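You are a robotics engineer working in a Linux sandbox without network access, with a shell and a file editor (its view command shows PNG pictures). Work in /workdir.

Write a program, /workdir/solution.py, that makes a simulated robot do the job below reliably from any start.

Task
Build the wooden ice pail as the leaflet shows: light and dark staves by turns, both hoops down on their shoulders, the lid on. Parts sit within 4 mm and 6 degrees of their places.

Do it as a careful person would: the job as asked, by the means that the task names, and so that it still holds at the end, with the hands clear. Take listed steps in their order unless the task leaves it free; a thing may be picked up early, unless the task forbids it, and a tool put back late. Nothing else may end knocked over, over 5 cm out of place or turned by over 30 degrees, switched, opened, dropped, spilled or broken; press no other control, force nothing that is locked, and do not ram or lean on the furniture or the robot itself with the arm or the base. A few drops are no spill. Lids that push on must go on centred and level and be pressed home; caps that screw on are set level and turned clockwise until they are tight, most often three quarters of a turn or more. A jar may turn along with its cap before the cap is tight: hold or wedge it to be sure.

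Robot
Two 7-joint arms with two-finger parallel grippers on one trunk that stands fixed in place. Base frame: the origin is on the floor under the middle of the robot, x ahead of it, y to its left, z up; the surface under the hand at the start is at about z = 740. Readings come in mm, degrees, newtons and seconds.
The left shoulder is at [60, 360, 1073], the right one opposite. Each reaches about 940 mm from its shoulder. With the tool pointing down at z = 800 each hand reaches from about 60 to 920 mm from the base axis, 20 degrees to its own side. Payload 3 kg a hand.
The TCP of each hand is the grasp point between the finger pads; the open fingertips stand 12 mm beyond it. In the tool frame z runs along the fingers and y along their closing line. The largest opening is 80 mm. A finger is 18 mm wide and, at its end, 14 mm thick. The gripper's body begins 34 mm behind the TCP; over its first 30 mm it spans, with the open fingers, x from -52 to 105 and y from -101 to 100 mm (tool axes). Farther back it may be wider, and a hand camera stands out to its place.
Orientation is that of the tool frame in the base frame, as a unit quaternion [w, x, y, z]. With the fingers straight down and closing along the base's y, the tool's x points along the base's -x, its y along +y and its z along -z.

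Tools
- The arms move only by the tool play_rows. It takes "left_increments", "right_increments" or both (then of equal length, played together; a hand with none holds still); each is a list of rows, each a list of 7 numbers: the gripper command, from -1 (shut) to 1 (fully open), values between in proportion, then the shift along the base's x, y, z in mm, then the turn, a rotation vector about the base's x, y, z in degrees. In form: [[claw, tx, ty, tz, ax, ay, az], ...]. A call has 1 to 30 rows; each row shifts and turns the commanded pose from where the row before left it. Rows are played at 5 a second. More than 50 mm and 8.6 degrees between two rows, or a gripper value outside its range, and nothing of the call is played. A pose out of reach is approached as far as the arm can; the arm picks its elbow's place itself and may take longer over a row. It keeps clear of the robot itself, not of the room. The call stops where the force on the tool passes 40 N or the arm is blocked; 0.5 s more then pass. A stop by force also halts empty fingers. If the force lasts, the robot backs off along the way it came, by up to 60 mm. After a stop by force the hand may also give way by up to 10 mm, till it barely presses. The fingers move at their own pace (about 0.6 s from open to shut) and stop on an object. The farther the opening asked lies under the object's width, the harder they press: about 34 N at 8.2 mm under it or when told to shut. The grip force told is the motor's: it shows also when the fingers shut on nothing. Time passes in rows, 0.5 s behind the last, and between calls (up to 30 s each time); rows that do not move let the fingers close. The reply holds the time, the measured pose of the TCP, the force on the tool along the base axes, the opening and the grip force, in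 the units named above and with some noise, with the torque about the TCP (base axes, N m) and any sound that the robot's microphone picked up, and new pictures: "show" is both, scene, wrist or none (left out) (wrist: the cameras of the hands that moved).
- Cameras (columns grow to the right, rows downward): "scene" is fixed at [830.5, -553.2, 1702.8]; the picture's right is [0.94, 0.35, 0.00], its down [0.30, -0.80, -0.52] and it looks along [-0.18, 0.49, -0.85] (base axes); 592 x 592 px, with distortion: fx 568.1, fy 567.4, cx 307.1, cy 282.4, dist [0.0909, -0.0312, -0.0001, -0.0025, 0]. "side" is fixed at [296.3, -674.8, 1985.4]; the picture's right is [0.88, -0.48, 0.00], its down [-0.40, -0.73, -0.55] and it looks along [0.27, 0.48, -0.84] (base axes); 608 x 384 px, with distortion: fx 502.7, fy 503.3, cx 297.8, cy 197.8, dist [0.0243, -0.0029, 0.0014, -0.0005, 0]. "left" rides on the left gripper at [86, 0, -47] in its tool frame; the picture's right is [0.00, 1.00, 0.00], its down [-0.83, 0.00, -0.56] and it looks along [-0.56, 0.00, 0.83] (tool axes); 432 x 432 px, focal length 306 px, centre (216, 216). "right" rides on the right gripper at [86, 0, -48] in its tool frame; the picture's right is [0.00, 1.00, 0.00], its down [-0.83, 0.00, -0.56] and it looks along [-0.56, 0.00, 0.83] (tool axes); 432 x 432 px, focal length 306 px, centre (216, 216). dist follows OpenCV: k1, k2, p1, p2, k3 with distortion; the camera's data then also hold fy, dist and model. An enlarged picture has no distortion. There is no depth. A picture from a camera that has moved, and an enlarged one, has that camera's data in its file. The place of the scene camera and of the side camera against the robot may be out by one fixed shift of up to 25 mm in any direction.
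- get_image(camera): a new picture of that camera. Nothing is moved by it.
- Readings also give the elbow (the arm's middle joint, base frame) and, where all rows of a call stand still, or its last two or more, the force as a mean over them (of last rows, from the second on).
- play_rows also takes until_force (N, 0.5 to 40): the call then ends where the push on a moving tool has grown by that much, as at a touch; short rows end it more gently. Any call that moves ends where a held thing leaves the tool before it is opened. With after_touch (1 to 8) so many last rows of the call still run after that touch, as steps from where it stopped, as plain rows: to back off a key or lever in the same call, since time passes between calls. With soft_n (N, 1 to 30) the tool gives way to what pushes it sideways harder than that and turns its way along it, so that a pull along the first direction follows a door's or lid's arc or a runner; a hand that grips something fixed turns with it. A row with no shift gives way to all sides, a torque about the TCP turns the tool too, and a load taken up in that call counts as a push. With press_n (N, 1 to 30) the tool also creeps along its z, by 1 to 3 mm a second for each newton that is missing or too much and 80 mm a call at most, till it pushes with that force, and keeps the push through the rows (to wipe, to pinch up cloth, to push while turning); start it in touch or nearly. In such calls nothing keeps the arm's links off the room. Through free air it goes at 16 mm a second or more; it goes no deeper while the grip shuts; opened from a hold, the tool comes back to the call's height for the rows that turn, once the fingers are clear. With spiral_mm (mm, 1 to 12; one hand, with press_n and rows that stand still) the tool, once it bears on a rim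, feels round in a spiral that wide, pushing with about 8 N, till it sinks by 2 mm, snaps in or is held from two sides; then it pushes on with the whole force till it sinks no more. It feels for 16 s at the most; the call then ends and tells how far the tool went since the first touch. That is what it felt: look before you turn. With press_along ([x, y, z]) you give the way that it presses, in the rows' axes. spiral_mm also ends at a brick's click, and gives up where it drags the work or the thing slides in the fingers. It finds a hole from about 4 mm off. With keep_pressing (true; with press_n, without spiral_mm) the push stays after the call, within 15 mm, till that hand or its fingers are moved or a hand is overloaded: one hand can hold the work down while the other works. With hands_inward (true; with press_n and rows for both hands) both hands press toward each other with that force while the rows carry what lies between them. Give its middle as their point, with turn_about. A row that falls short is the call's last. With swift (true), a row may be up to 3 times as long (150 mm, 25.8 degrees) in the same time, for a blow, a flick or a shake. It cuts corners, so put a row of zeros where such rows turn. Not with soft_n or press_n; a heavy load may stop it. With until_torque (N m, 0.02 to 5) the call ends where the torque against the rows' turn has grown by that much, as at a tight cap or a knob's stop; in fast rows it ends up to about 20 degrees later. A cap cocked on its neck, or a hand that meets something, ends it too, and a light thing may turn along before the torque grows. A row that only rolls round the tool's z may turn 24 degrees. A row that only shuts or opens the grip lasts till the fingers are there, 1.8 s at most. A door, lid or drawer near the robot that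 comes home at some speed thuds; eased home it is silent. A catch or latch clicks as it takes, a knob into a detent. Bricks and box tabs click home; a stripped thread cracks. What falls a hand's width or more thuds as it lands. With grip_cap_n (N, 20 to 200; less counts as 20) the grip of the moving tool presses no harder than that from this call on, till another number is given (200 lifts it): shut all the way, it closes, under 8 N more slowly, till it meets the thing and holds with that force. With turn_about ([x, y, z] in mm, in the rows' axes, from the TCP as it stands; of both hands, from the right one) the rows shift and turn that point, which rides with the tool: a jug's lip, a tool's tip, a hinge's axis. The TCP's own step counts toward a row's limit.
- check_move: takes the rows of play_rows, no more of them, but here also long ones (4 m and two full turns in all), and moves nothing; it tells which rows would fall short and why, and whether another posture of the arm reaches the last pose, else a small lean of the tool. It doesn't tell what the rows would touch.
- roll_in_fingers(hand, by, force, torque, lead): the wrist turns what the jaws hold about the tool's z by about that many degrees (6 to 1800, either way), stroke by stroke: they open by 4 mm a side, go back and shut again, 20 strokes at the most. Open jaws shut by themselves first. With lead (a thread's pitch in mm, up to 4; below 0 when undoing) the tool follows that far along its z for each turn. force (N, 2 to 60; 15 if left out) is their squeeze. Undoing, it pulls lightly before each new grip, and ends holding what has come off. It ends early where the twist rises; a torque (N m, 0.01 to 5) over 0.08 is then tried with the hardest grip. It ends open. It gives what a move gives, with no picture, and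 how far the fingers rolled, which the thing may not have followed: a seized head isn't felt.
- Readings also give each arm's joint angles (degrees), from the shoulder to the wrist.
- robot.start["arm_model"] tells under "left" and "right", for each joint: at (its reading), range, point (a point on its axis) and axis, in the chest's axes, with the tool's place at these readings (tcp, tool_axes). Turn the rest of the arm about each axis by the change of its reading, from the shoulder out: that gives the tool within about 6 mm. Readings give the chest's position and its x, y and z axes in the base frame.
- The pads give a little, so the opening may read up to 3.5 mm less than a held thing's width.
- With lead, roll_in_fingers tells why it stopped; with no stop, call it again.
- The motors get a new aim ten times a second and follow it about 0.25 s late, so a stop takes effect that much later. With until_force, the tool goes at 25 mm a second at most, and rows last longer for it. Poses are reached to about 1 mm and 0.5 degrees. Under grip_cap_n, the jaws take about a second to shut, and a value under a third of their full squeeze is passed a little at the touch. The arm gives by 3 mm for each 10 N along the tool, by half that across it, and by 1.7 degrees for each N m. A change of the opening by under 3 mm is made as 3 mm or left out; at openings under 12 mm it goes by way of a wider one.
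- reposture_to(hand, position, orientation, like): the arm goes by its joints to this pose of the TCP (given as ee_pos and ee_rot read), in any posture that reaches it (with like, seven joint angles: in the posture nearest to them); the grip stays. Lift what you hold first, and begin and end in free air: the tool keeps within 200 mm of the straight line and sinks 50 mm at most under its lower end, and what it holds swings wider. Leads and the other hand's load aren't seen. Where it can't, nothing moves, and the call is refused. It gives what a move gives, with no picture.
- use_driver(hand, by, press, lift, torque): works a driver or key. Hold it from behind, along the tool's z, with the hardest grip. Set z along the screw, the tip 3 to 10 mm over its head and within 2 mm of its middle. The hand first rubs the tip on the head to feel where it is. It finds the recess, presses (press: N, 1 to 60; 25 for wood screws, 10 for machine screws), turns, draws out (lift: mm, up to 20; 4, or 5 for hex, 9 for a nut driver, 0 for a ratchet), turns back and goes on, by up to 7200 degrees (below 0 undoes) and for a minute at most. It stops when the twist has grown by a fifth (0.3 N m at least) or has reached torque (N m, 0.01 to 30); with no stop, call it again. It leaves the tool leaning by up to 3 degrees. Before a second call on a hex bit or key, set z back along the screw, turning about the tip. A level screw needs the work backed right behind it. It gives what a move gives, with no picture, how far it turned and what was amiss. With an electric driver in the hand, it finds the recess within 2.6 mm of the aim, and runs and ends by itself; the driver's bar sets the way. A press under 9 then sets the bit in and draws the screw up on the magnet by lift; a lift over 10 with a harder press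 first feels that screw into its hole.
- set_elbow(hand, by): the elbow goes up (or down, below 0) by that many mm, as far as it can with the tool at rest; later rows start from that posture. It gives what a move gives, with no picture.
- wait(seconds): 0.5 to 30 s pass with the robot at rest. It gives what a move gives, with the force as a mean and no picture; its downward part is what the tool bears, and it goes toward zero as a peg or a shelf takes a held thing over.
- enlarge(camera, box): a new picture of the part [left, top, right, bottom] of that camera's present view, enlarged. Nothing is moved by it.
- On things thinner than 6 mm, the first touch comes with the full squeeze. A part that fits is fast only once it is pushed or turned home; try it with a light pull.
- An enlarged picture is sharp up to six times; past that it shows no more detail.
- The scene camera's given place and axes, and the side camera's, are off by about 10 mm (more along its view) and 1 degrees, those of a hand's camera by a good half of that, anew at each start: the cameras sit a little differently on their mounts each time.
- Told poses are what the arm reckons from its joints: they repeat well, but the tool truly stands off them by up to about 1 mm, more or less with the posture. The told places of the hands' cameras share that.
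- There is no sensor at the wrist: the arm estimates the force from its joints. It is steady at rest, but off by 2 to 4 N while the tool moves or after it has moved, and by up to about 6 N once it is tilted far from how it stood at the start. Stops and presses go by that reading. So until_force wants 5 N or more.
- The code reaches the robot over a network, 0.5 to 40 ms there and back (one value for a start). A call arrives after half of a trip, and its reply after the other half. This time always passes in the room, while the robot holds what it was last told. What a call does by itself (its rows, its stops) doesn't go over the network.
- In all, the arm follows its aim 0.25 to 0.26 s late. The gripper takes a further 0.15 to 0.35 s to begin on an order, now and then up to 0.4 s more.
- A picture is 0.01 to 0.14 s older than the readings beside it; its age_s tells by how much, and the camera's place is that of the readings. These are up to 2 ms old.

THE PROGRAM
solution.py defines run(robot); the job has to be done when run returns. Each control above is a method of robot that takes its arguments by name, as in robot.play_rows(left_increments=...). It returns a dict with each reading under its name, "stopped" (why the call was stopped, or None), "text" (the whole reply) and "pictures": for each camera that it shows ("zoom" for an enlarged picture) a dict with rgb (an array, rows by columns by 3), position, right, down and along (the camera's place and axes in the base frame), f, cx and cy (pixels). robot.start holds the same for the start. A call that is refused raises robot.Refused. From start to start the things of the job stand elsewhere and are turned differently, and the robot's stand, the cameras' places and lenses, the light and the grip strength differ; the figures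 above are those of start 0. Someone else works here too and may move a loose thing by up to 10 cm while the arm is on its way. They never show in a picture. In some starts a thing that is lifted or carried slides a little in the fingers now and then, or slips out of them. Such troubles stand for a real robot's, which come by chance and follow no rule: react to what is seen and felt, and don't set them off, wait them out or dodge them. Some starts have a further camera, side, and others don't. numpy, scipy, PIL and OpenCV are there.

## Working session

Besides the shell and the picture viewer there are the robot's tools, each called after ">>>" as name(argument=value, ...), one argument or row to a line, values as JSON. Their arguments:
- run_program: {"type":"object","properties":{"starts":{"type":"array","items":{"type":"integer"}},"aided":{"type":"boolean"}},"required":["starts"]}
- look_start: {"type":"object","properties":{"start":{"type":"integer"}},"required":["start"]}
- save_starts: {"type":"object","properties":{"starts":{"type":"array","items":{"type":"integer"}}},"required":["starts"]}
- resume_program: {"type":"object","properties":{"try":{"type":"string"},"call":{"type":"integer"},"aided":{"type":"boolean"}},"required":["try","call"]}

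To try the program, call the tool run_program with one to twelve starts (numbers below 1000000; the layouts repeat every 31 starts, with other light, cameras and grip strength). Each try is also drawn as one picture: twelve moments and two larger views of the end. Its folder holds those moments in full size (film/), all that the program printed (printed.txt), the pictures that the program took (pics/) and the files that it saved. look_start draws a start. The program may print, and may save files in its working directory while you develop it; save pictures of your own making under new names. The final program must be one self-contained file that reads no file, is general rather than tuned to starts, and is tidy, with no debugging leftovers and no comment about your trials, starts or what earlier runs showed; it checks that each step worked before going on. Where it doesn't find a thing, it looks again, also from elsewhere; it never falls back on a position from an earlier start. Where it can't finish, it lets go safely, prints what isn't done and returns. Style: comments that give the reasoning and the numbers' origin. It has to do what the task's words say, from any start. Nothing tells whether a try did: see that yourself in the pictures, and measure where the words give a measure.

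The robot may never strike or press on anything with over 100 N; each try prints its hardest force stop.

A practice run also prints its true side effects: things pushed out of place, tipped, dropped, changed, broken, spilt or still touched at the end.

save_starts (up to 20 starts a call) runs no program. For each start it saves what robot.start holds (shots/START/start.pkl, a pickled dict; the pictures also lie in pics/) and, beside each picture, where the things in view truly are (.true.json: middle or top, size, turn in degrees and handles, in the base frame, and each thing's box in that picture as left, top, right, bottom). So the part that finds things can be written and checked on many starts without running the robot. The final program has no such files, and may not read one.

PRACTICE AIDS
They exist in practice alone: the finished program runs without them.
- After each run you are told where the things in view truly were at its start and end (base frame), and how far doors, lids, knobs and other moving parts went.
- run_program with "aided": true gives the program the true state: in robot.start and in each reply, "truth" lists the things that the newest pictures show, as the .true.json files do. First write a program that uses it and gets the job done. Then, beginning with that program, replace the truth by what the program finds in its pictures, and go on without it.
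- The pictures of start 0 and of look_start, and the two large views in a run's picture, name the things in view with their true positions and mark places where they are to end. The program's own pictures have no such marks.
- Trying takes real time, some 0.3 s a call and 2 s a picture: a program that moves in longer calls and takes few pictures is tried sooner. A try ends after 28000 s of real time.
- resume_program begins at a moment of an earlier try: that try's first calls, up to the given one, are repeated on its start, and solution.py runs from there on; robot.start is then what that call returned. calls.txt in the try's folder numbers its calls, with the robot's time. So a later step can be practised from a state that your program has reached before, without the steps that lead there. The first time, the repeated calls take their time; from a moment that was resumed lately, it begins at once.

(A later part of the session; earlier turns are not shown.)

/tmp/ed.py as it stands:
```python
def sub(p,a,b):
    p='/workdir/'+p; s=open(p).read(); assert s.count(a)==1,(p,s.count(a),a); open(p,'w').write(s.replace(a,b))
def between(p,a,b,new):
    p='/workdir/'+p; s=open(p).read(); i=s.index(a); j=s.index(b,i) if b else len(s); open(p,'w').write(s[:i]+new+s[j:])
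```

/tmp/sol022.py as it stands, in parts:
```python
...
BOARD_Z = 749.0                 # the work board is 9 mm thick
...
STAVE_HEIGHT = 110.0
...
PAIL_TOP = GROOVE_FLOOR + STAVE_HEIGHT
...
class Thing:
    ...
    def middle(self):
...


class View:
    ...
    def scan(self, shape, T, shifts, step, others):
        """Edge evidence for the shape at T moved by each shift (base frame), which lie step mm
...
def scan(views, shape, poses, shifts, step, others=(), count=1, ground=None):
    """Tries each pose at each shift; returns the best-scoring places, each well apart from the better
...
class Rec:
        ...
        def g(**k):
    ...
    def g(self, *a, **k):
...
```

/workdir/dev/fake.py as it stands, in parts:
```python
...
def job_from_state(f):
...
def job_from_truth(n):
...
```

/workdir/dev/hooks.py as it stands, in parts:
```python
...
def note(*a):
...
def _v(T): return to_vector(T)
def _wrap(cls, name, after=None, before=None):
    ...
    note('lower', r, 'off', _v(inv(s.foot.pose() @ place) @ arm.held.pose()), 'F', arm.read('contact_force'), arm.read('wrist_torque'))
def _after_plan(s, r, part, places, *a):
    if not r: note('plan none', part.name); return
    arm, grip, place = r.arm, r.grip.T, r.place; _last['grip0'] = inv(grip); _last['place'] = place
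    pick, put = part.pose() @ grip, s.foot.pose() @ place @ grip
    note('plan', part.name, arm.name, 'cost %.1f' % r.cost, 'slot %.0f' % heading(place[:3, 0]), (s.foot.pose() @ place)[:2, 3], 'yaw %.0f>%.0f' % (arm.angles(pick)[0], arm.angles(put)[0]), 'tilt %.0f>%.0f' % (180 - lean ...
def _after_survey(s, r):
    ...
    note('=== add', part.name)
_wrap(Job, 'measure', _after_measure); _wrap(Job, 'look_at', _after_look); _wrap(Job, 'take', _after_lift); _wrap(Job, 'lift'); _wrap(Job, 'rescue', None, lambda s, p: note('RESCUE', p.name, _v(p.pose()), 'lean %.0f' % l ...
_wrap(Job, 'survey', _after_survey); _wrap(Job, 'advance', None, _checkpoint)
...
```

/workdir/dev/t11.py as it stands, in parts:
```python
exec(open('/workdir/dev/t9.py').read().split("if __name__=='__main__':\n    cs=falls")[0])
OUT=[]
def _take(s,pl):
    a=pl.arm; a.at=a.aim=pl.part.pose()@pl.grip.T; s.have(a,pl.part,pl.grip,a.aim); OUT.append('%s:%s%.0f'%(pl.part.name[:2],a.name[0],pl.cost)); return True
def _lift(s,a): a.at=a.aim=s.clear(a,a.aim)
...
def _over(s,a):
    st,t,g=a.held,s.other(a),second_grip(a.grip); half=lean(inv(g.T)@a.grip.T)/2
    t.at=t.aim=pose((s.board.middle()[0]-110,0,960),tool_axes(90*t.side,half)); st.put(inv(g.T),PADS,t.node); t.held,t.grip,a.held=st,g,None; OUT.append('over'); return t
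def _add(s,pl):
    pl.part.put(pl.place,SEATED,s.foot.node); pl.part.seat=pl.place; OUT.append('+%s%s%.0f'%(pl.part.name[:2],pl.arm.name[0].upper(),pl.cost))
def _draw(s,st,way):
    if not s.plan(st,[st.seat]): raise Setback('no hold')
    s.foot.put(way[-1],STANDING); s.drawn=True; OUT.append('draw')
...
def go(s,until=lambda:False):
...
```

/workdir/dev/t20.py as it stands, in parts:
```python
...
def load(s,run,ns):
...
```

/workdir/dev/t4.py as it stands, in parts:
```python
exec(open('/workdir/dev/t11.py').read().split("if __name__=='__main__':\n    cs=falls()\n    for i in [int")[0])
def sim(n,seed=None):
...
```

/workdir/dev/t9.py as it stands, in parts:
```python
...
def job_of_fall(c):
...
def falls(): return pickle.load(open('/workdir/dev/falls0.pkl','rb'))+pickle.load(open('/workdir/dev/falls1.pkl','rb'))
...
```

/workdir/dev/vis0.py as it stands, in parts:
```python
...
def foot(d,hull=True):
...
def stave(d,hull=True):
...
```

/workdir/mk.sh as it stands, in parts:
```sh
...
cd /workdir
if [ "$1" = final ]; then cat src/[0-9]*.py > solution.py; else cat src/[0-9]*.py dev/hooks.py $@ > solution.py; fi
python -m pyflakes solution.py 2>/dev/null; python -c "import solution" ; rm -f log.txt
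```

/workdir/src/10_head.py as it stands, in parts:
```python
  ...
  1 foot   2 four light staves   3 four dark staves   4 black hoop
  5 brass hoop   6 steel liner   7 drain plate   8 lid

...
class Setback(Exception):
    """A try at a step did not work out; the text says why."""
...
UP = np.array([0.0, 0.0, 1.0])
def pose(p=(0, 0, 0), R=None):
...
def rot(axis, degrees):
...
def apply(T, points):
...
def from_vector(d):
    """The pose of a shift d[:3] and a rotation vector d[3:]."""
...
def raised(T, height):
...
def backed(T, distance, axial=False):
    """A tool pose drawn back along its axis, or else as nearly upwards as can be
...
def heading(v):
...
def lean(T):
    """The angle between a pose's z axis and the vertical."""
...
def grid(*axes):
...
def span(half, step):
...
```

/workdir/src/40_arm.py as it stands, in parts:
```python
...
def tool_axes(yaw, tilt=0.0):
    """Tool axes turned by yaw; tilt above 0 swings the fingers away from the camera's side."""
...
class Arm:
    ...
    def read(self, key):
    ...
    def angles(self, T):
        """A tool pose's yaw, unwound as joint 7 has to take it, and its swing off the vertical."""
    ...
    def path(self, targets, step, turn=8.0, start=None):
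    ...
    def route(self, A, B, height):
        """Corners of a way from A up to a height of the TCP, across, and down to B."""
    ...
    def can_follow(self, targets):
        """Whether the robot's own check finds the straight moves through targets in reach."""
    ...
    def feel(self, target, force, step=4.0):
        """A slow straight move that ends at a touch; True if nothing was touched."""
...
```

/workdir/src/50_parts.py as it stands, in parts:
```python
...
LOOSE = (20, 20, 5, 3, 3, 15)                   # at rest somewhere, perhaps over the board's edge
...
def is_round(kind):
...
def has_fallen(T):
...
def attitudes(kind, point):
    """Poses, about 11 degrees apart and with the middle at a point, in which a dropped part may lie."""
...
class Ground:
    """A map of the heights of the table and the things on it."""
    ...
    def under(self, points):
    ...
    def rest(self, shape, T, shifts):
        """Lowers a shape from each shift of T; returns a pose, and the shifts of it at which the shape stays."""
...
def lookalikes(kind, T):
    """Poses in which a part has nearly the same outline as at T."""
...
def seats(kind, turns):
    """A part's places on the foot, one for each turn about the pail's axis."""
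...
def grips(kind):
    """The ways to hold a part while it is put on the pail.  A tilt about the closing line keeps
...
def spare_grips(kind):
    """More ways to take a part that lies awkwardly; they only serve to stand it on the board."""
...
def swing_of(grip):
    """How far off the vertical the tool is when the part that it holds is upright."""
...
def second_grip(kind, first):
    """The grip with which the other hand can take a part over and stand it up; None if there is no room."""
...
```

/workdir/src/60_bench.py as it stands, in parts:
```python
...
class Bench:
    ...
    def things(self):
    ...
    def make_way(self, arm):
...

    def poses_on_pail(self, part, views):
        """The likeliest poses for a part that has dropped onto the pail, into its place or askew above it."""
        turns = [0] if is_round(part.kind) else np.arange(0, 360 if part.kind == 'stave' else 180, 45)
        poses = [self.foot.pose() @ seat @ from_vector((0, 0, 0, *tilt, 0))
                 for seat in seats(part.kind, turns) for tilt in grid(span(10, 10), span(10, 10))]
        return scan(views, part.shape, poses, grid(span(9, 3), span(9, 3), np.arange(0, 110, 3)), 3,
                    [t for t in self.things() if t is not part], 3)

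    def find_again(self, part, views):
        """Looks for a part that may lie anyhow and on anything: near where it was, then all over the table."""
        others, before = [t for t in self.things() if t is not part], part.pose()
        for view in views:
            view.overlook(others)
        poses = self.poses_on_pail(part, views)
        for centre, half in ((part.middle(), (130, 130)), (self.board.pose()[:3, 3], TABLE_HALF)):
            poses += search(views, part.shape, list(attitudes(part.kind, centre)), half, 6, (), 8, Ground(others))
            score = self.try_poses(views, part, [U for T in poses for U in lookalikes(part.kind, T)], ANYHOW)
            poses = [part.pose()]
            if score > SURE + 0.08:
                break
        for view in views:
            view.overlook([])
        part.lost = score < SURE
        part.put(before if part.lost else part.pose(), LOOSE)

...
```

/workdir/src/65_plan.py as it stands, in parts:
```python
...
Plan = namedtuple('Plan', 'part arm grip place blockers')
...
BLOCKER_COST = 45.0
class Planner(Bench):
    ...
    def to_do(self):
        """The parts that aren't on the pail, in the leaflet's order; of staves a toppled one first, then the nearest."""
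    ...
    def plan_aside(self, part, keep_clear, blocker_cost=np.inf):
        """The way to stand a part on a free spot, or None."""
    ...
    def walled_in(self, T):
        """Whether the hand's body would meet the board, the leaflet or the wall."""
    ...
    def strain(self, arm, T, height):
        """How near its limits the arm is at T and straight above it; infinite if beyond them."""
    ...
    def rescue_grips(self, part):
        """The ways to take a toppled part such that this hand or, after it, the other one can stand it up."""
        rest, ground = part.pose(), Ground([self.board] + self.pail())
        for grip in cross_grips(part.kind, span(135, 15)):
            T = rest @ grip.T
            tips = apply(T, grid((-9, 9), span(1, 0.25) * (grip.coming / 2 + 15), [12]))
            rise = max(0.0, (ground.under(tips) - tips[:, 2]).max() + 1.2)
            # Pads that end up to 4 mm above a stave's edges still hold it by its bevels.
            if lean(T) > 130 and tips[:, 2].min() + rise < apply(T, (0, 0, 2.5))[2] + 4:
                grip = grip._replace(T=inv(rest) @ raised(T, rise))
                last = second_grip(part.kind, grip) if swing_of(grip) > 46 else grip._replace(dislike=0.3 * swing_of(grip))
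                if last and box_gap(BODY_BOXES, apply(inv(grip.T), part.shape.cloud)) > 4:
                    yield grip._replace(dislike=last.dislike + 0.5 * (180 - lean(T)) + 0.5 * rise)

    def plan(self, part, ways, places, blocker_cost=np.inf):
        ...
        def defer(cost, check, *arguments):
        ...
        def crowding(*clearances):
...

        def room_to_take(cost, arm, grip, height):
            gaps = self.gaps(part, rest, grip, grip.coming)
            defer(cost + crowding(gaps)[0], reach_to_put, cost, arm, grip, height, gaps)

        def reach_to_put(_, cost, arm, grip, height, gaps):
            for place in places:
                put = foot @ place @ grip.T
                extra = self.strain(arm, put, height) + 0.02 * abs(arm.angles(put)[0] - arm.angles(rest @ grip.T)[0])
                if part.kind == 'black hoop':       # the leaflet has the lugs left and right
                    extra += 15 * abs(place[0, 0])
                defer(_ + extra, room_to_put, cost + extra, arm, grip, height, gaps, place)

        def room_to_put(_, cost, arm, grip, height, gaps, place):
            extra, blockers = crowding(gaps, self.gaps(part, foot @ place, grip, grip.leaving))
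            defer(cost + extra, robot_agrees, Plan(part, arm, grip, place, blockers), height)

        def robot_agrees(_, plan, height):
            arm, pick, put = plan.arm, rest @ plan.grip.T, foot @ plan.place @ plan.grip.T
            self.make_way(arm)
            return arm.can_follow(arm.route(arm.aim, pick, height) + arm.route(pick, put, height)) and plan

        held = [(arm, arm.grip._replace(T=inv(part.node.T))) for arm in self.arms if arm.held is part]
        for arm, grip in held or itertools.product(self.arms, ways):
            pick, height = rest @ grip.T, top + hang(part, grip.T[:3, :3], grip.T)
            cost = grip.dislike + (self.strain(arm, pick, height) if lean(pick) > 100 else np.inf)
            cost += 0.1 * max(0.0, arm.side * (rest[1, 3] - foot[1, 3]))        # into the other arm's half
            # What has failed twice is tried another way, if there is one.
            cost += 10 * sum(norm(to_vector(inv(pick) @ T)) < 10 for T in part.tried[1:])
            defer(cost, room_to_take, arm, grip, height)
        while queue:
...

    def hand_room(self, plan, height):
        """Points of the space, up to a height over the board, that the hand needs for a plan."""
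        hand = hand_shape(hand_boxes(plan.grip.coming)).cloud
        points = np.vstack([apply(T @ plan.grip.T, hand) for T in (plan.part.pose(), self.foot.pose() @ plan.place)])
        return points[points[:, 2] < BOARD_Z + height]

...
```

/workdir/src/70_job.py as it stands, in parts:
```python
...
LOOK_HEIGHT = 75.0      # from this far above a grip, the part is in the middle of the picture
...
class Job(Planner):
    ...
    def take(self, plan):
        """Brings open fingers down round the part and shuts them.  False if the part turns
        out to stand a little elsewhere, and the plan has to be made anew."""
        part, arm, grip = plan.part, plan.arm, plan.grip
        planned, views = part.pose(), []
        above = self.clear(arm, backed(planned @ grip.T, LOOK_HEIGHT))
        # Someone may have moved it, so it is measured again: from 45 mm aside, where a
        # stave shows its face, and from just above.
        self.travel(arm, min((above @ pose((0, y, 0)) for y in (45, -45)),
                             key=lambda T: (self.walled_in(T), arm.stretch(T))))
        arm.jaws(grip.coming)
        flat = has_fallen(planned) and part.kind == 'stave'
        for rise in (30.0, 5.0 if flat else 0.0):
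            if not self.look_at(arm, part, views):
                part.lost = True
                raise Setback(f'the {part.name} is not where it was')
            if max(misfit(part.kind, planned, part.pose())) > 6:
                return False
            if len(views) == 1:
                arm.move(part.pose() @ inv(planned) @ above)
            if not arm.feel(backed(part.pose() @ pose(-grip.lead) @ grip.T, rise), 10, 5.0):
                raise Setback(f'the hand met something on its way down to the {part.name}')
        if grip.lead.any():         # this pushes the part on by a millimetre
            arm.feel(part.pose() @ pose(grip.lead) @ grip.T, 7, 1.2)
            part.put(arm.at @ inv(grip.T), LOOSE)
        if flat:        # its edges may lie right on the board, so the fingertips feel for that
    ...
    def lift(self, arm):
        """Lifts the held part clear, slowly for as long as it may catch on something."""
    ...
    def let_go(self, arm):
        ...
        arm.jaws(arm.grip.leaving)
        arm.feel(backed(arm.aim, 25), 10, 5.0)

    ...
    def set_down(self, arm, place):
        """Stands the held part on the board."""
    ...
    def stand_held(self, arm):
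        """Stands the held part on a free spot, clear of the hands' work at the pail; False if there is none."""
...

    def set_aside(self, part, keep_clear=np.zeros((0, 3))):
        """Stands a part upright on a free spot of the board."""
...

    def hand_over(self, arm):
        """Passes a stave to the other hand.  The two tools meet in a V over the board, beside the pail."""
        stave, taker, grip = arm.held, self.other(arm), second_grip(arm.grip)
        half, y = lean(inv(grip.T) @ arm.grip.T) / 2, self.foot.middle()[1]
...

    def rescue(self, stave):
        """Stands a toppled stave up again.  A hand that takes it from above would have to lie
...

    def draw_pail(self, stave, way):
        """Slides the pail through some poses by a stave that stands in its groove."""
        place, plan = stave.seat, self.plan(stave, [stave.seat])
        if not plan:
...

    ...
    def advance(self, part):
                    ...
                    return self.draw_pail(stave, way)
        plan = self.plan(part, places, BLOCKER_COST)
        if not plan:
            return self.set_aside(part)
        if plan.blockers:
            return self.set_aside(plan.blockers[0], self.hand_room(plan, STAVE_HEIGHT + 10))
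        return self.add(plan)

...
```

```bash
cd /workdir && cat > /tmp/e5.py <<'E'
import sys; sys.path.insert(0,'/tmp')
from ed import *
between('src/65_plan.py', "        def room_to_take(cost, arm, grip, height):", "        held = [(arm, arm.grip", """        def room_to_take(cost, arm, grip, height):
            gaps = self.gaps(part, rest, grip, grip.coming)
            defer(cost + crowding(gaps)[0], reach_to_put, arm, grip, height, gaps)

        def reach_to_put(cost, arm, grip, height, gaps):
            yaw = arm.angles(rest @ grip.T)[0]
            for place in places:
                put = foot @ place @ grip.T
                extra = self.strain(arm, put, height)
                if extra < np.inf:
                    extra += 0.02 * abs(arm.angles(put)[0] - yaw)
                    if part.kind == 'black hoop':       # the leaflet has the lugs left and right
                        extra += 15 * abs(place[0, 0])
                    defer(cost + extra, room_to_put, arm, grip, height, gaps, place)

        def room_to_put(cost, arm, grip, height, gaps, place):
            both, blockers = crowding(gaps, self.gaps(part, foot @ place, grip, grip.leaving))
            defer(cost - crowding(gaps)[0] + both, robot_agrees, Plan(part, arm, grip, place, blockers), height)

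        def robot_agrees(_, plan, height):
            arm, pick, put = plan.arm, rest @ plan.grip.T, foot @ plan.place @ plan.grip.T
            self.make_way(arm)
            return plan if arm.can_follow(arm.route(arm.aim, pick, height) + arm.route(pick, put, height)) else None

""")
sub('src/65_plan.py', """            tips = apply(T, grid((-9, 9), span(1, 0.25) * (grip.coming / 2 + 15), [12]))
""", """            sweep = grip.width / 2 + np.array([-1, 12, 25])     # of the fingertips as they shut
            tips = apply(T, grid((-9, 9), np.r_[-sweep, sweep], [12]))
""")
J='src/70_job.py'
sub(J, "backed(planned @ grip.T, LOOK_HEIGHT))", "backed(planned @ grip.T, LOOK_HEIGHT, grip.axial))")
sub(J, "@ pose(-grip.lead) @ grip.T, rise), 10, 5.0)", "@ pose(-grip.lead) @ grip.T, rise, grip.axial), 10, 5.0)")
sub(J, "arm.feel(backed(arm.aim, 25), 10, 5.0)", "arm.feel(backed(arm.aim, 25, arm.grip.axial), 10, 5.0)")
between(J, "    def set_aside(self, part, keep_clear", "    def hand_over(self, arm):", """    def set_aside(self, part, keep_clear=np.zeros((0, 3)), blocker_cost=BLOCKER_COST):
        \"\"\"Stands a part upright on a free spot of the board, or first what is in the way of that.\"\"\"
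        # A hand that takes a toppled stave or drain plate from above would have to lie
        # flat on the board to stand it up, so as a rule it passes it on to the other one.
        toppled = has_fallen(part.pose()) and part.kind in ('stave', 'drain plate')
        if toppled:
            plan = self.plan(part, self.rescue_grips(part), [inv(self.foot.pose()) @ part.pose()], blocker_cost)
        else:
            plan = self.plan_aside(part, keep_clear) or self.plan_aside(part, keep_clear, blocker_cost)
        if not plan:
            raise Setback(f'no way to move the {part.name}')
        if plan.blockers:
            return self.set_aside(plan.blockers[0], self.hand_room(plan), np.inf)
        arm = plan.arm
        if self.take(plan):
            self.lift(arm)
            if not toppled:
                self.set_down(arm, plan.place)
            elif not self.stand_held(self.hand_over(arm) if swing_of(plan.grip) > 46 else arm):
                raise Setback(f'no room to stand the {part.name} up')

""")
between(J, "    def rescue(self, stave):", "    def draw_pail(self, stave, way):", "")
s=open('/workdir/'+J).read()
i=s.index("    def hand_over(self, arm):"); j=s.index("    def draw_pail(self, stave, way):")
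h=s[i:j].replace('Passes a stave to','Passes the held part to').replace("second_grip(arm.grip)","second_grip(arm.held.kind, arm.grip)").replace('stave','part')
open('/workdir/'+J,'w').write(s[:i]+h+s[j:])
sub(J, "self.plan(stave, [stave.seat])", "self.plan(stave, grips('stave'), [stave.seat])")
sub(J, """        plan = self.plan(part, places, BLOCKER_COST)
        if not plan:
            return self.set_aside(part)
        if plan.blockers:
            return self.set_aside(plan.blockers[0], self.hand_room(plan, STAVE_HEIGHT + 10))
""", """        plan = self.plan(part, grips(part.kind), places, BLOCKER_COST)
        if not plan or (plan.blockers and lean(part.pose()) > 5):       # it may be lying on them
            return self.set_aside(part)
        if plan.blockers:
            return self.set_aside(plan.blockers[0], self.hand_room(plan))
""")
sub('src/65_plan.py', """    def hand_room(self, plan, height):
        \"\"\"Points of the space, up to a height over the board, that the hand needs for a plan.\"\"\"
""", """    def hand_room(self, plan):
        \"\"\"Points of the space that the hand needs for a plan, as high up as a loose part may reach.\"\"\"
""")
sub('src/65_plan.py', "points[:, 2] < BOARD_Z + height]", "points[:, 2] < BOARD_Z + STAVE_HEIGHT + 10]")
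# hoops hanging on the pail
between('src/60_bench.py', "    def poses_on_pail(self, part, views):", "    def find_again(self, part, views):", """    def poses_on_pail(self, part, views):
        \"\"\"The likeliest poses for a part that has dropped onto the pail, into its place or askew above it.\"\"\"
        others = [t for t in self.things() if t is not part]
        turns = [0] if is_round(part.kind) else np.arange(0, 360 if part.kind == 'stave' else 180, 45)
        poses = [self.foot.pose() @ seat @ from_vector((0, 0, 0, *tilt, 0))
                 for seat in seats(part.kind, turns) for tilt in grid(span(10, 10), span(10, 10))]
        best = scan(views, part.shape, poses, grid(span(9, 3), span(9, 3), np.arange(0, 110, 3)), 3, others, 3)
        if part.kind.endswith('hoop'):      # it may also hang over some of the staves, at any slant
            top = apply(self.foot.pose(), PAIL_TOP * UP)
            shifts = grid(span(36, 6), span(36, 6), np.arange(-54, 13, 6))
            best += scan(views, part.shape, attitudes(part.kind, top), shifts, 6, others, 4)
        return best

""")
# dev
sub('dev/hooks.py', "def _after_plan(s, r, part, places, *a):", "def _after_plan(s, r, part, ways, places, *a):")
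sub('dev/hooks.py', "'cost %.1f' % r.cost", "'dislike %.0f' % r.grip.dislike")
sub('dev/hooks.py', "second_grip(a.grip)", "second_grip(a.held.kind, a.grip)")
sub('dev/hooks.py', "_wrap(Job, 'rescue', None, lambda s, p: note('RESCUE', p.name, _v(p.pose()), 'lean %.0f' % lean(p.pose())));", "_wrap(Job, 'set_aside', None, lambda s, p, *a: note('ASIDE', p.name, p.middle(), 'lean %.0f' % lean(p.pose())));")
sub('dev/t11.py', "a.name[0],pl.cost))", "a.name[0],pl.grip.dislike))")
sub('dev/t11.py', "pl.arm.name[0].upper(),pl.cost))", "pl.arm.name[0].upper(),pl.grip.dislike))")
sub('dev/t11.py', "second_grip(a.grip)", "second_grip(a.held.kind,a.grip)")
sub('dev/t11.py', "s.plan(st,[st.seat])", "s.plan(st,grips('stave'),[st.seat])")
E
python /tmp/e5.py; ./mk.sh final; cat > dev/t22.py <<'E'
exec(open('/workdir/dev/t11.py').read().split("if __name__=='__main__':\n    cs=falls()\n    for i in [int")[0])
for run,n in (('025_start54',444),('025_start55',425),('025_start38',461),('025_start61',388),('025_start48',605),('025_start50',677)):
    s=job_from_state(f'/workdir/runs/{run}/state{n:04d}.pkl'); t=time.time()
    for a in s.arms: a.at=a.aim=pose((500,-330*a.side,1090),tool_axes(40*a.side,28))
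    for p in s.parts:
        if p.kind=='liner' and lean(p.pose())>125: p.put(lookalikes('liner',p.pose())[0],LOOSE)
    print(run,go(s),'%.0fs'%(time.time()-t),flush=True)
E
OMP_NUM_THREADS=1 python dev/t22.py
```

```text
025_start54 bl:l38 <730 234> +blL16 +brR9 +liL7 +drR4 +liR8 6s
025_start55 bl:l38 <752 363> +blL16 +brR9 +liL0 +drR0 +liR8 5s
025_start38 br:r26 <809 -413> +brR9 +liR0 +drR0 +liR4 7s
025_start61 bl:l20 <775 325> +blL16 +brR9 +liL0 +drR4 +liR16 5s
025_start48 dr:r25 over <734 110> +drL4 +liR4 16s
025_start50 +drR0 +liR8 2s
```

```bash
cd /workdir && cat > dev/t23.py <<'E'
exec(open('/workdir/dev/t11.py').read().split("if __name__=='__main__':\n    cs=falls()\n    for i in [int")[0])
def snap(s): return [(t.name,t.kind,t.pose().copy(),t.seat) for t in s.things()]
def make(n):
    rng=np.random.default_rng(n); s=job_from_truth(n); out=[]
    for kind,cnt in (('black hoop',3),('brass hoop',3),('liner',1),('drain plate',2)):
        r=go(s,lambda:s.to_do()[0].kind==kind)
        if 'FAIL' in r: print(n,r); break
        p=s.to_do()[0]; g=Ground([t for t in s.things() if t is not p]); got=0
        for _ in range(400):
            u=rng.uniform(0,0.9); pt=p.middle()*(1-u)+s.foot.middle()*u+np.r_[rng.normal(0,35,2),0]
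            tip=rng.uniform(10,62) if 'hoop' in kind else 90 if kind=='liner' else 117
            T=pose(pt,rot('z',rng.uniform(0,360))@rot('y',-tip)@rot('z',rng.uniform(0,360) if 'hoop' in kind else 0))@pose(-p.shape.middle)
            U,sh=g.rest(p.shape,T,np.zeros((1,3)))
            if len(sh):
                c=apply(U,p.shape.cloud); U=raised(U,max(0,(g.under(c)-c[:,2])[c[:,2]<c[:,2].min()+6].max()))
                if c[:,2].min()>BOARD_Z+20 and not ('hoop' in kind and u>0.7): continue
                out.append(dict(n=n,things=snap(s),k=s.things().index(p),T=U,drawn=s.drawn)); got+=1
                if got==cnt: break
    return out
if __name__=='__main__':
    f=f'/workdir/dev/ofalls{sys.argv[1]}.pkl'
    if not os.path.exists(f): pickle.dump([c for n in range(int(sys.argv[1]),31,2) for c in make(n)],open(f,'wb'))
    cs=pickle.load(open(f,'rb'))
    for i in [int(a) for a in sys.argv[2:]] or range(len(cs)):
        s,p=job_of_fall(cs[i]); t=time.time(); d='%s %s lean %.0f'%(p.name,p.middle().round(),lean(p.pose()))
        print(sys.argv[1],i,d,go(s,lambda:p.seat is not None),'%.0fs'%(time.time()-t),flush=True)
E
for k in 0 1; do (export OMP_NUM_THREADS=1; python dev/t4.py $k > /tmp/lay$k.txt 2>&1; python dev/t23.py $k > /tmp/of$k.txt 2>&1; python dev/t11.py $k > /tmp/sf$k.txt 2>&1) & done; wait
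```

```text
Still running in the background as job /tmp/bash_jobs.1000/a16b781d6828 (pid 9350).
```

```bash
cat /tmp/lay?.txt | cut -c1-200 | head -12; grep -c . /tmp/lay?.txt; grep FAIL /tmp/lay?.txt; wc -l /tmp/of?.txt; grep FAIL /tmp/of?.txt | cut -c1-170
```

```text
0 +liL0 draw +liL0 +liL4 +liL4 +daR0 +daR0 +daR4 +daR2 +blL16 +brR9 +liL0 +drR0 +liR4
2 +liL0 draw +liL0 +liL4 +liL6 +daR0 +daR0 +daR2 +daR6 +blL16 +brR9 +liL7 +drR0 +liR4
4 +liL4 draw +liL0 +liL4 +liL6 +daR0 +daR0 +daR0 +daR0 li:l14 <840 29> +blL16 +brR9 +liL14 +drR0 +liR4
6 +liR0 draw +liL0 +liL4 +liL8 +daR0 +daR0 +daR0 +daR0 +blL16 +brR9 +liL14 +drR0 +liR12
8 +liL0 draw +liL0 +liL4 +liL6 +daR0 +daR0 +daR4 +daR2 +blL16 +brR9 +liL7 +drR0 +liR4
10 +liL0 draw +liL0 +liL4 +liL6 +daR0 +daR0 +daR2 +daR6 li:l0 <625 -133> +blL16 +brR9 +liR0 +drR0 +liR4
12 +liL2 draw +liL0 +liL4 +liL6 +daR0 +daR0 +daR2 +daR6 li:l0 <614 -133> +blL16 +brR9 +liR0 +drR0 +liR4
14 +liL0 draw draw +liL0 +liL0 +liL0 +daR0 +daR0 +daR8 +daR8 +blL16 +brR9 +liL0 +drR4 +liR16
16 +liL2 draw +liL0 +liL4 +liL6 +daR0 +daR0 +daR2 +daR6 +blL16 +brR9 +liL0 +drR0 +liR8
18 +liL0 draw +liL0 +liL4 +liL6 +daR0 +daR0 +daR4 +daR2 li:l0 <625 -133> +blL16 +brR9 +liR0 +drR0 +liR4
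20 +liL2 draw +liL0 +liL4 +liL6 +daR0 +daR0 +daR2 +daR6 +blL16 +brR9 +liL0 +drR0 +liR8
22 +liL4 draw +liL0 +liL4 +liL6 +daR0 +daR0 +daR2 +daR0 +blL16 +brR9 +liL0 +drR0 +liR4
/tmp/lay0.txt:16
/tmp/lay1.txt:15
  132 /tmp/of0.txt
  133 /tmp/of1.txt
  265 total
/tmp/of0.txt:0 6 liner [804. 141. 800.] lean 90 FAIL no way to move the liner 7s
/tmp/of0.txt:0 7 drain plate [ 682. -175.  775.] lean 117 FAIL no way to move the drain plate 1s
/tmp/of0.txt:0 8 drain plate [ 683. -153.  785.] lean 117 FAIL no way to move the drain plate 1s
/tmp/of0.txt:0 15 liner [818. 114. 800.] lean 90 FAIL no way to move the liner 10s
/tmp/of0.txt:0 17 drain plate [ 750. -118.  775.] lean 117 FAIL no way to move the drain plate 0s
/tmp/of0.txt:0 24 liner [885.   6. 800.] lean 90 FAIL no way to move the liner 7s
/tmp/of0.txt:0 25 drain plate [ 711. -195.  775.] lean 117 FAIL no way to move the drain plate 1s
/tmp/of0.txt:0 26 drain plate [ 738. -273.  787.] lean 117 FAIL no way to move the drain plate 1s
/tmp/of0.txt:0 33 liner [831.  32. 800.] lean 90 FAIL no way to move the liner 9s
/tmp/of0.txt:0 35 drain plate [ 697. -260.  775.] lean 117 FAIL no way to move the drain plate 1s
/tmp/of0.txt:0 42 liner [812. 112. 800.] lean 90 FAIL no way to move the liner 7s
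/tmp/of0.txt:0 43 drain plate [ 778. -134.  792.] lean 117 FAIL no way to move the drain plate 1s
/tmp/of0.txt:0 44 drain plate [ 656. -188.  775.] lean 117 FAIL no way to move the drain plate 1s
/tmp/of0.txt:0 45 black hoop [745. 131. 810.] lean 59 FAIL no way to move the black hoop 4s
/tmp/of0.txt:0 52 drain plate [ 741. -146.  775.] lean 117 FAIL no way to move the drain plate 1s
/tmp/of0.txt:0 53 drain plate [ 721. -130.  775.] lean 117 FAIL no way to move the drain plate 1s
/tmp/of0.txt:0 60 liner [ 637. -150.  811.] lean 90 FAIL no way to move the liner 7s
/tmp/of0.txt:0 69 liner [809. 231. 800.] lean 90 FAIL no way to move the liner 7s
/tmp/of0.txt:0 70 drain plate [772. -62. 775.] lean 117 FAIL no way to move the drain plate 1s
/tmp/of0.txt:0 71 drain plate [764. -31. 775.] lean 117 FAIL no way to move the drain plate 1s
/tmp/of0.txt:0 78 liner [746. 135. 800.] lean 90 FAIL no way to move the liner 9s
/tmp/of0.txt:0 80 drain plate [ 748. -166.  775.] lean 117 FAIL no way to move the drain plate 1s
/tmp/of0.txt:0 84 brass hoop [ 711. -179.  811.] lean 46 FAIL no way to move the drain plate 17s
/tmp/of0.txt:0 89 drain plate [ 697. -152.  775.] lean 117 FAIL no way to move the drain plate 1s
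/tmp/of0.txt:0 97 drain plate [ 764. -181.  775.] lean 117 FAIL no way to move the drain plate 1s
/tmp/of0.txt:0 105 liner [818.  82. 800.] lean 90 FAIL no way to move the liner 9s
/tmp/of0.txt:0 107 drain plate [ 710. -183.  775.] lean 117 FAIL no way to move the drain plate 1s
/tmp/of0.txt:0 116 drain plate [ 759. -120.  775.] lean 117 FAIL no way to move the drain plate 1s
/tmp/of0.txt:0 123 liner [ 623. -110.  812.] lean 90 FAIL no way to move the liner 10s
/tmp/of0.txt:0 124 drain plate [ 712. -161.  775.] lean 117 FAIL no way to move the drain plate 1s
/tmp/of0.txt:0 125 drain plate [ 735. -178.  775.] lean 117 FAIL no way to move the drain plate 1s
/tmp/of1.txt:1 3 brass hoop [778.   6. 792.] lean 14 FAIL no way to move the brass hoop 7s
/tmp/of1.txt:1 6 liner [829. 181. 800.] lean 90 FAIL no way to move the liner 7s
/tmp/of1.txt:1 7 drain plate [717. -90. 775.] lean 117 FAIL no way to move the drain plate 1s
/tmp/of1.txt:1 8 drain plate [735. -82. 775.] lean 117 FAIL no way to move the drain plate 1s
/tmp/of1.txt:1 9 black hoop [734. 130. 815.] lean 61 FAIL no way to move the black hoop 3s
/tmp/of1.txt:1 15 liner [829. 137. 800.] lean 90 FAIL no way to move the liner 7s
/tmp/of1.txt:1 16 drain plate [ 730. -146.  775.] lean 117 FAIL no way to move the drain plate 1s
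/tmp/of1.txt:1 24 liner [752.  60. 800.] lean 90 FAIL no way to move the liner 10s
/tmp/of1.txt:1 25 drain plate [ 730. -197.  775.] lean 117 FAIL no way to move the drain plate 1s
/tmp/of1.txt:1 26 drain plate [ 694. -184.  775.] lean 117 FAIL no way to move the drain plate 1s
/tmp/of1.txt:1 34 drain plate [ 735. -176.  775.] lean 117 FAIL no way to move the drain plate 1s
/tmp/of1.txt:1 35 drain plate [ 740. -194.  775.] lean 117 FAIL no way to move the drain plate 1s
/tmp/of1.txt:1 42 liner [867. 163. 800.] lean 90 FAIL no way to move the liner 7s
/tmp/of1.txt:1 43 drain plate [726. -98. 775.] lean 117 FAIL no way to move the drain plate 0s
/tmp/of1.txt:1 51 liner [807. 126. 800.] lean 90 FAIL no way to move the liner 9s
/tmp/of1.txt:1 52 drain plate [606. -97. 775.] lean 117 FAIL no way to move the drain plate 1s
/tmp/of1.txt:1 53 drain plate [574. -90. 773.] lean 117 FAIL no way to move the drain plate 1s
/tmp/of1.txt:1 60 liner [717. 152. 800.] lean 90 FAIL no way to move the liner 7s
/tmp/of1.txt:1 69 liner [772.  68. 800.] lean 90 FAIL no way to move the liner 6s
/tmp/of1.txt:1 71 drain plate [634.  49. 787.] lean 117 FAIL no way to move the drain plate 1s
/tmp/of1.txt:1 79 drain plate [ 695. -228.  775.] lean 117 FAIL no way to move the drain plate 1s
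/tmp/of1.txt:1 83 black hoop [787.  68. 813.] lean 40 FAIL no way to move the black hoop 1s
/tmp/of1.txt:1 88 drain plate [ 741. -166.  775.] lean 117 FAIL no way to move the drain plate 1s
/tmp/of1.txt:1 98 drain plate [ 705. -155.  775.] lean 117 FAIL no way to move the drain plate 1s
/tmp/of1.txt:1 105 liner [865. 217. 800.] lean 90 FAIL no way to move the liner 7s
/tmp/of1.txt:1 109 black hoop [751. 184. 812.] lean 55 FAIL no way to move the black hoop 4s
/tmp/of1.txt:1 116 drain plate [737. -64. 775.] lean 117 FAIL no way to move the drain plate 1s
/tmp/of1.txt:1 123 liner [822. 243. 800.] lean 90 FAIL no way to move the liner 8s
/tmp/of1.txt:1 124 drain plate [ 715. -109.  775.] lean 117 FAIL no way to move the drain plate 1s
/tmp/of1.txt:1 127 black hoop [798.  99. 916.] lean 55 FAIL no way to move the black hoop 1s
```

```bash
cd /workdir && cat > dev/t24.py <<'E'
exec(open('/workdir/dev/t11.py').read().split("if __name__=='__main__':\n    cs=falls()\n    for i in [int")[0])
cs=pickle.load(open('/workdir/dev/ofalls0.pkl','rb'))
for i in map(int,sys.argv[1:]):
    s,p=job_of_fall(cs[i]); print(i,p.name,p.middle(),'axis',heading(p.pose()[:3,2]).round(),'foot',s.foot.middle())
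    for g in (s.rescue_grips(p) if p.kind!='liner' else spare_grips(p.kind)):
        T=p.pose()@g.T
        if lean(T)<120: continue
        gp=s.gaps(p,p.pose(),g,g.coming)
        print('  z%.0f swing %.0f tilt %.0f cam up %.1f'%(g.T[2,3],swing_of(g),180-lean(T),T[2,0]),[round(s.strain(a,T,1000)) if s.strain(a,T,1000)<999 else '-' for a in s.arms],'wall',s.walled_in(T),{t.name:round(v) for t,v in gp.items() if v<3})
E
OMP_NUM_THREADS=1 python dev/t24.py 26 7 35 6 69; grep -c . /tmp/sf?.txt; grep -c FAIL /tmp/sf?.txt
```

```text
26 drain plate [ 737.71 -272.84  787.49] axis 146.0 foot [685.11 -81.81 764.  ]
  z42 swing 90 tilt 27 cam up -0.5 ['-', 0] wall False {'light stave': 0, 'dark stave': 0, 'brass hoop': 0, 'liner': 0}
  z43 swing 75 tilt 42 cam up -0.7 ['-', '-'] wall True {'light stave': 0, 'dark stave': 0, 'black hoop': 0, 'brass hoop': 0, 'liner': 0}
  z43 swing 75 tilt 42 cam up 0.7 ['-', 0] wall False {'light stave': 0, 'dark stave': 0, 'black hoop': 0, 'brass hoop': 0, 'liner': 0}
  z42 swing 90 tilt 27 cam up 0.5 ['-', 0] wall False {'light stave': 0, 'dark stave': 0, 'brass hoop': 0, 'liner': 0}
  z49 swing 105 tilt 12 cam up 0.2 ['-', 0] wall False {'light stave': 0, 'liner': 3}
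7 drain plate [ 681.59 -175.3   774.92] axis 121.0 foot [722. -28. 764.]
  z42 swing 90 tilt 27 cam up -0.5 [0, 0] wall False {'light stave': 0, 'dark stave': 0, 'black hoop': 0, 'brass hoop': 0, 'liner': 0}
  z43 swing 75 tilt 42 cam up -0.7 ['-', '-'] wall True {'board': 0, 'light stave': 0, 'dark stave': 0, 'black hoop': 0, 'brass hoop': 0, 'liner': 0}
  z43 swing 75 tilt 42 cam up 0.7 [14, 0] wall False {'light stave': 0, 'dark stave': 0, 'black hoop': 0, 'brass hoop': 0, 'liner': 0}
  z42 swing 90 tilt 27 cam up 0.5 [14, 0] wall False {'light stave': 0, 'dark stave': 0, 'black hoop': 0, 'brass hoop': 0, 'liner': 0}
  z49 swing 105 tilt 12 cam up 0.2 [25, 0] wall False {'light stave': 0, 'dark stave': 0, 'black hoop': 2, 'brass hoop': 0, 'liner': 0}
35 drain plate [ 696.85 -260.14  774.92] axis 127.0 foot [704.4  -68.94 764.  ]
  z42 swing 90 tilt 27 cam up -0.5 ['-', 0] wall False {'board': 2, 'light stave': 0, 'dark stave': 0, 'brass hoop': 0, 'liner': 0}
  z43 swing 75 tilt 42 cam up -0.7 ['-', '-'] wall True {'board': 0, 'light stave': 0, 'dark stave': 0, 'black hoop': 0, 'brass hoop': 0, 'liner': 0}
  z43 swing 75 tilt 42 cam up 0.7 [30, 0] wall False {'board': 2, 'light stave': 0, 'dark stave': 0, 'black hoop': 0, 'brass hoop': 0, 'liner': 0}
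  z42 swing 90 tilt 27 cam up 0.5 ['-', 0] wall False {'board': 2, 'light stave': 0, 'dark stave': 0, 'brass hoop': 0, 'liner': 0}
  z49 swing 75 tilt 42 cam up 0.7 [27, 0] wall False {'board': 1, 'light stave': 0, 'dark stave': 0, 'black hoop': 0, 'brass hoop': 0, 'liner': 0}
  z49 swing 105 tilt 12 cam up 0.2 ['-', 0] wall False {'board': 1, 'light stave': 0, 'dark stave': 0, 'brass hoop': 0, 'liner': 0}
6 liner [803.65 141.44 799.5 ] axis -39.0 foot [722. -28. 764.]
  z107 swing 45 tilt 52 cam up 0.6 ['-', '-'] wall False {}
  z107 swing 45 tilt 52 cam up -0.6 ['-', '-'] wall False {}
  z107 swing 35 tilt 55 cam up 0.8 ['-', '-'] wall False {'light stave': 0, 'dark stave': 0, 'black hoop': 0, 'brass hoop': 0}
  z107 swing 45 tilt 45 cam up 0.7 ['-', '-'] wall False {'light stave': 0, 'dark stave': 0, 'black hoop': 0, 'brass hoop': 0}
  z107 swing 45 tilt 45 cam up -0.7 ['-', '-'] wall True {'light stave': 0, 'dark stave': 0, 'black hoop': 0, 'brass hoop': 0}
  z107 swing 35 tilt 55 cam up -0.8 ['-', '-'] wall True {'light stave': 0, 'dark stave': 0, 'black hoop': 0, 'brass hoop': 0}
  z107 swing 45 tilt 52 cam up 0.6 ['-', '-'] wall True {'foot': 0, 'light stave': 0, 'dark stave': 0, 'black hoop': 0, 'brass hoop': 0}
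  z107 swing 45 tilt 52 cam up -0.6 ['-', '-'] wall True {'foot': 0, 'light stave': 0, 'dark stave': 0, 'black hoop': 0, 'brass hoop': 0}
  z107 swing 45 tilt 52 cam up -0.6 ['-', '-'] wall True {}
  z107 swing 45 tilt 52 cam up 0.6 ['-', '-'] wall True {}
  z107 swing 45 tilt 45 cam up -0.7 ['-', '-'] wall True {}
  z107 swing 35 tilt 55 cam up -0.8 ['-', '-'] wall True {}
  z107 swing 35 tilt 55 cam up 0.8 ['-', '-'] wall True {}
  z107 swing 45 tilt 45 cam up 0.7 ['-', '-'] wall False {}
  z107 swing 45 tilt 52 cam up -0.6 ['-', '-'] wall True {}
  z107 swing 45 tilt 52 cam up 0.6 ['-', '-'] wall False {}
69 liner [808.66 230.54 799.5 ] axis 21.0 foot [706.91  86.97 764.  ]
  z107 swing 45 tilt 52 cam up 0.6 ['-', '-'] wall False {}
  z107 swing 45 tilt 52 cam up -0.6 ['-', '-'] wall False {}
  z107 swing 35 tilt 55 cam up 0.8 ['-', '-'] wall True {}
  z107 swing 45 tilt 45 cam up 0.7 ['-', '-'] wall False {}
  z107 swing 45 tilt 45 cam up -0.7 ['-', '-'] wall True {}
  z107 swing 35 tilt 55 cam up -0.8 ['-', '-'] wall True {}
  z107 swing 45 tilt 52 cam up 0.6 ['-', '-'] wall True {}
  z107 swing 45 tilt 52 cam up -0.6 ['-', '-'] wall True {}
  z107 swing 45 tilt 52 cam up -0.6 ['-', '-'] wall True {}
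  z107 swing 45 tilt 52 cam up 0.6 ['-', '-'] wall True {}
  z107 swing 45 tilt 45 cam up -0.7 ['-', '-'] wall True {}
  z107 swing 35 tilt 55 cam up -0.8 ['-', '-'] wall True {}
  z107 swing 35 tilt 55 cam up 0.8 ['-', '-'] wall False {}
  z107 swing 45 tilt 45 cam up 0.7 ['-', '-'] wall False {}
  z107 swing 45 tilt 52 cam up -0.6 ['-', '-'] wall False {}
  z107 swing 45 tilt 52 cam up 0.6 ['-', '-'] wall False {}grep: /tmp/sf?.txt: No such file or directory
grep: /tmp/sf?.txt: No such file or directory
```

```bash
cd /workdir; ls; cat /tmp/bash_jobs.1000/a16b781d6828/rc 2>/dev/null; tail -5 /tmp/sf0.txt /tmp/sf1.txt; grep -c FAIL /tmp/sf0.txt /tmp/sf1.txt; wc -l src/*.py; ps aux | grep python | head
```

```text
dev
lay.py
lg.py
m.py
mk.sh
mont.py
pics
rs.sh
runs
shots
show.py
solution.py
src
start0
v
0
/tmp/sf0.txt:12
/tmp/sf1.txt:11
   100 src/10_head.py
   281 src/20_shapes.py
   296 src/30_vision.py
   206 src/40_arm.py
   248 src/50_parts.py
   365 src/60_bench.py
   233 src/65_plan.py
   370 src/70_job.py
  2099 total
agent     9721  0.0  0.0   4320  2648 ?        S    13:38   0:00 grep pythontail: option used in invalid context -- 5
```

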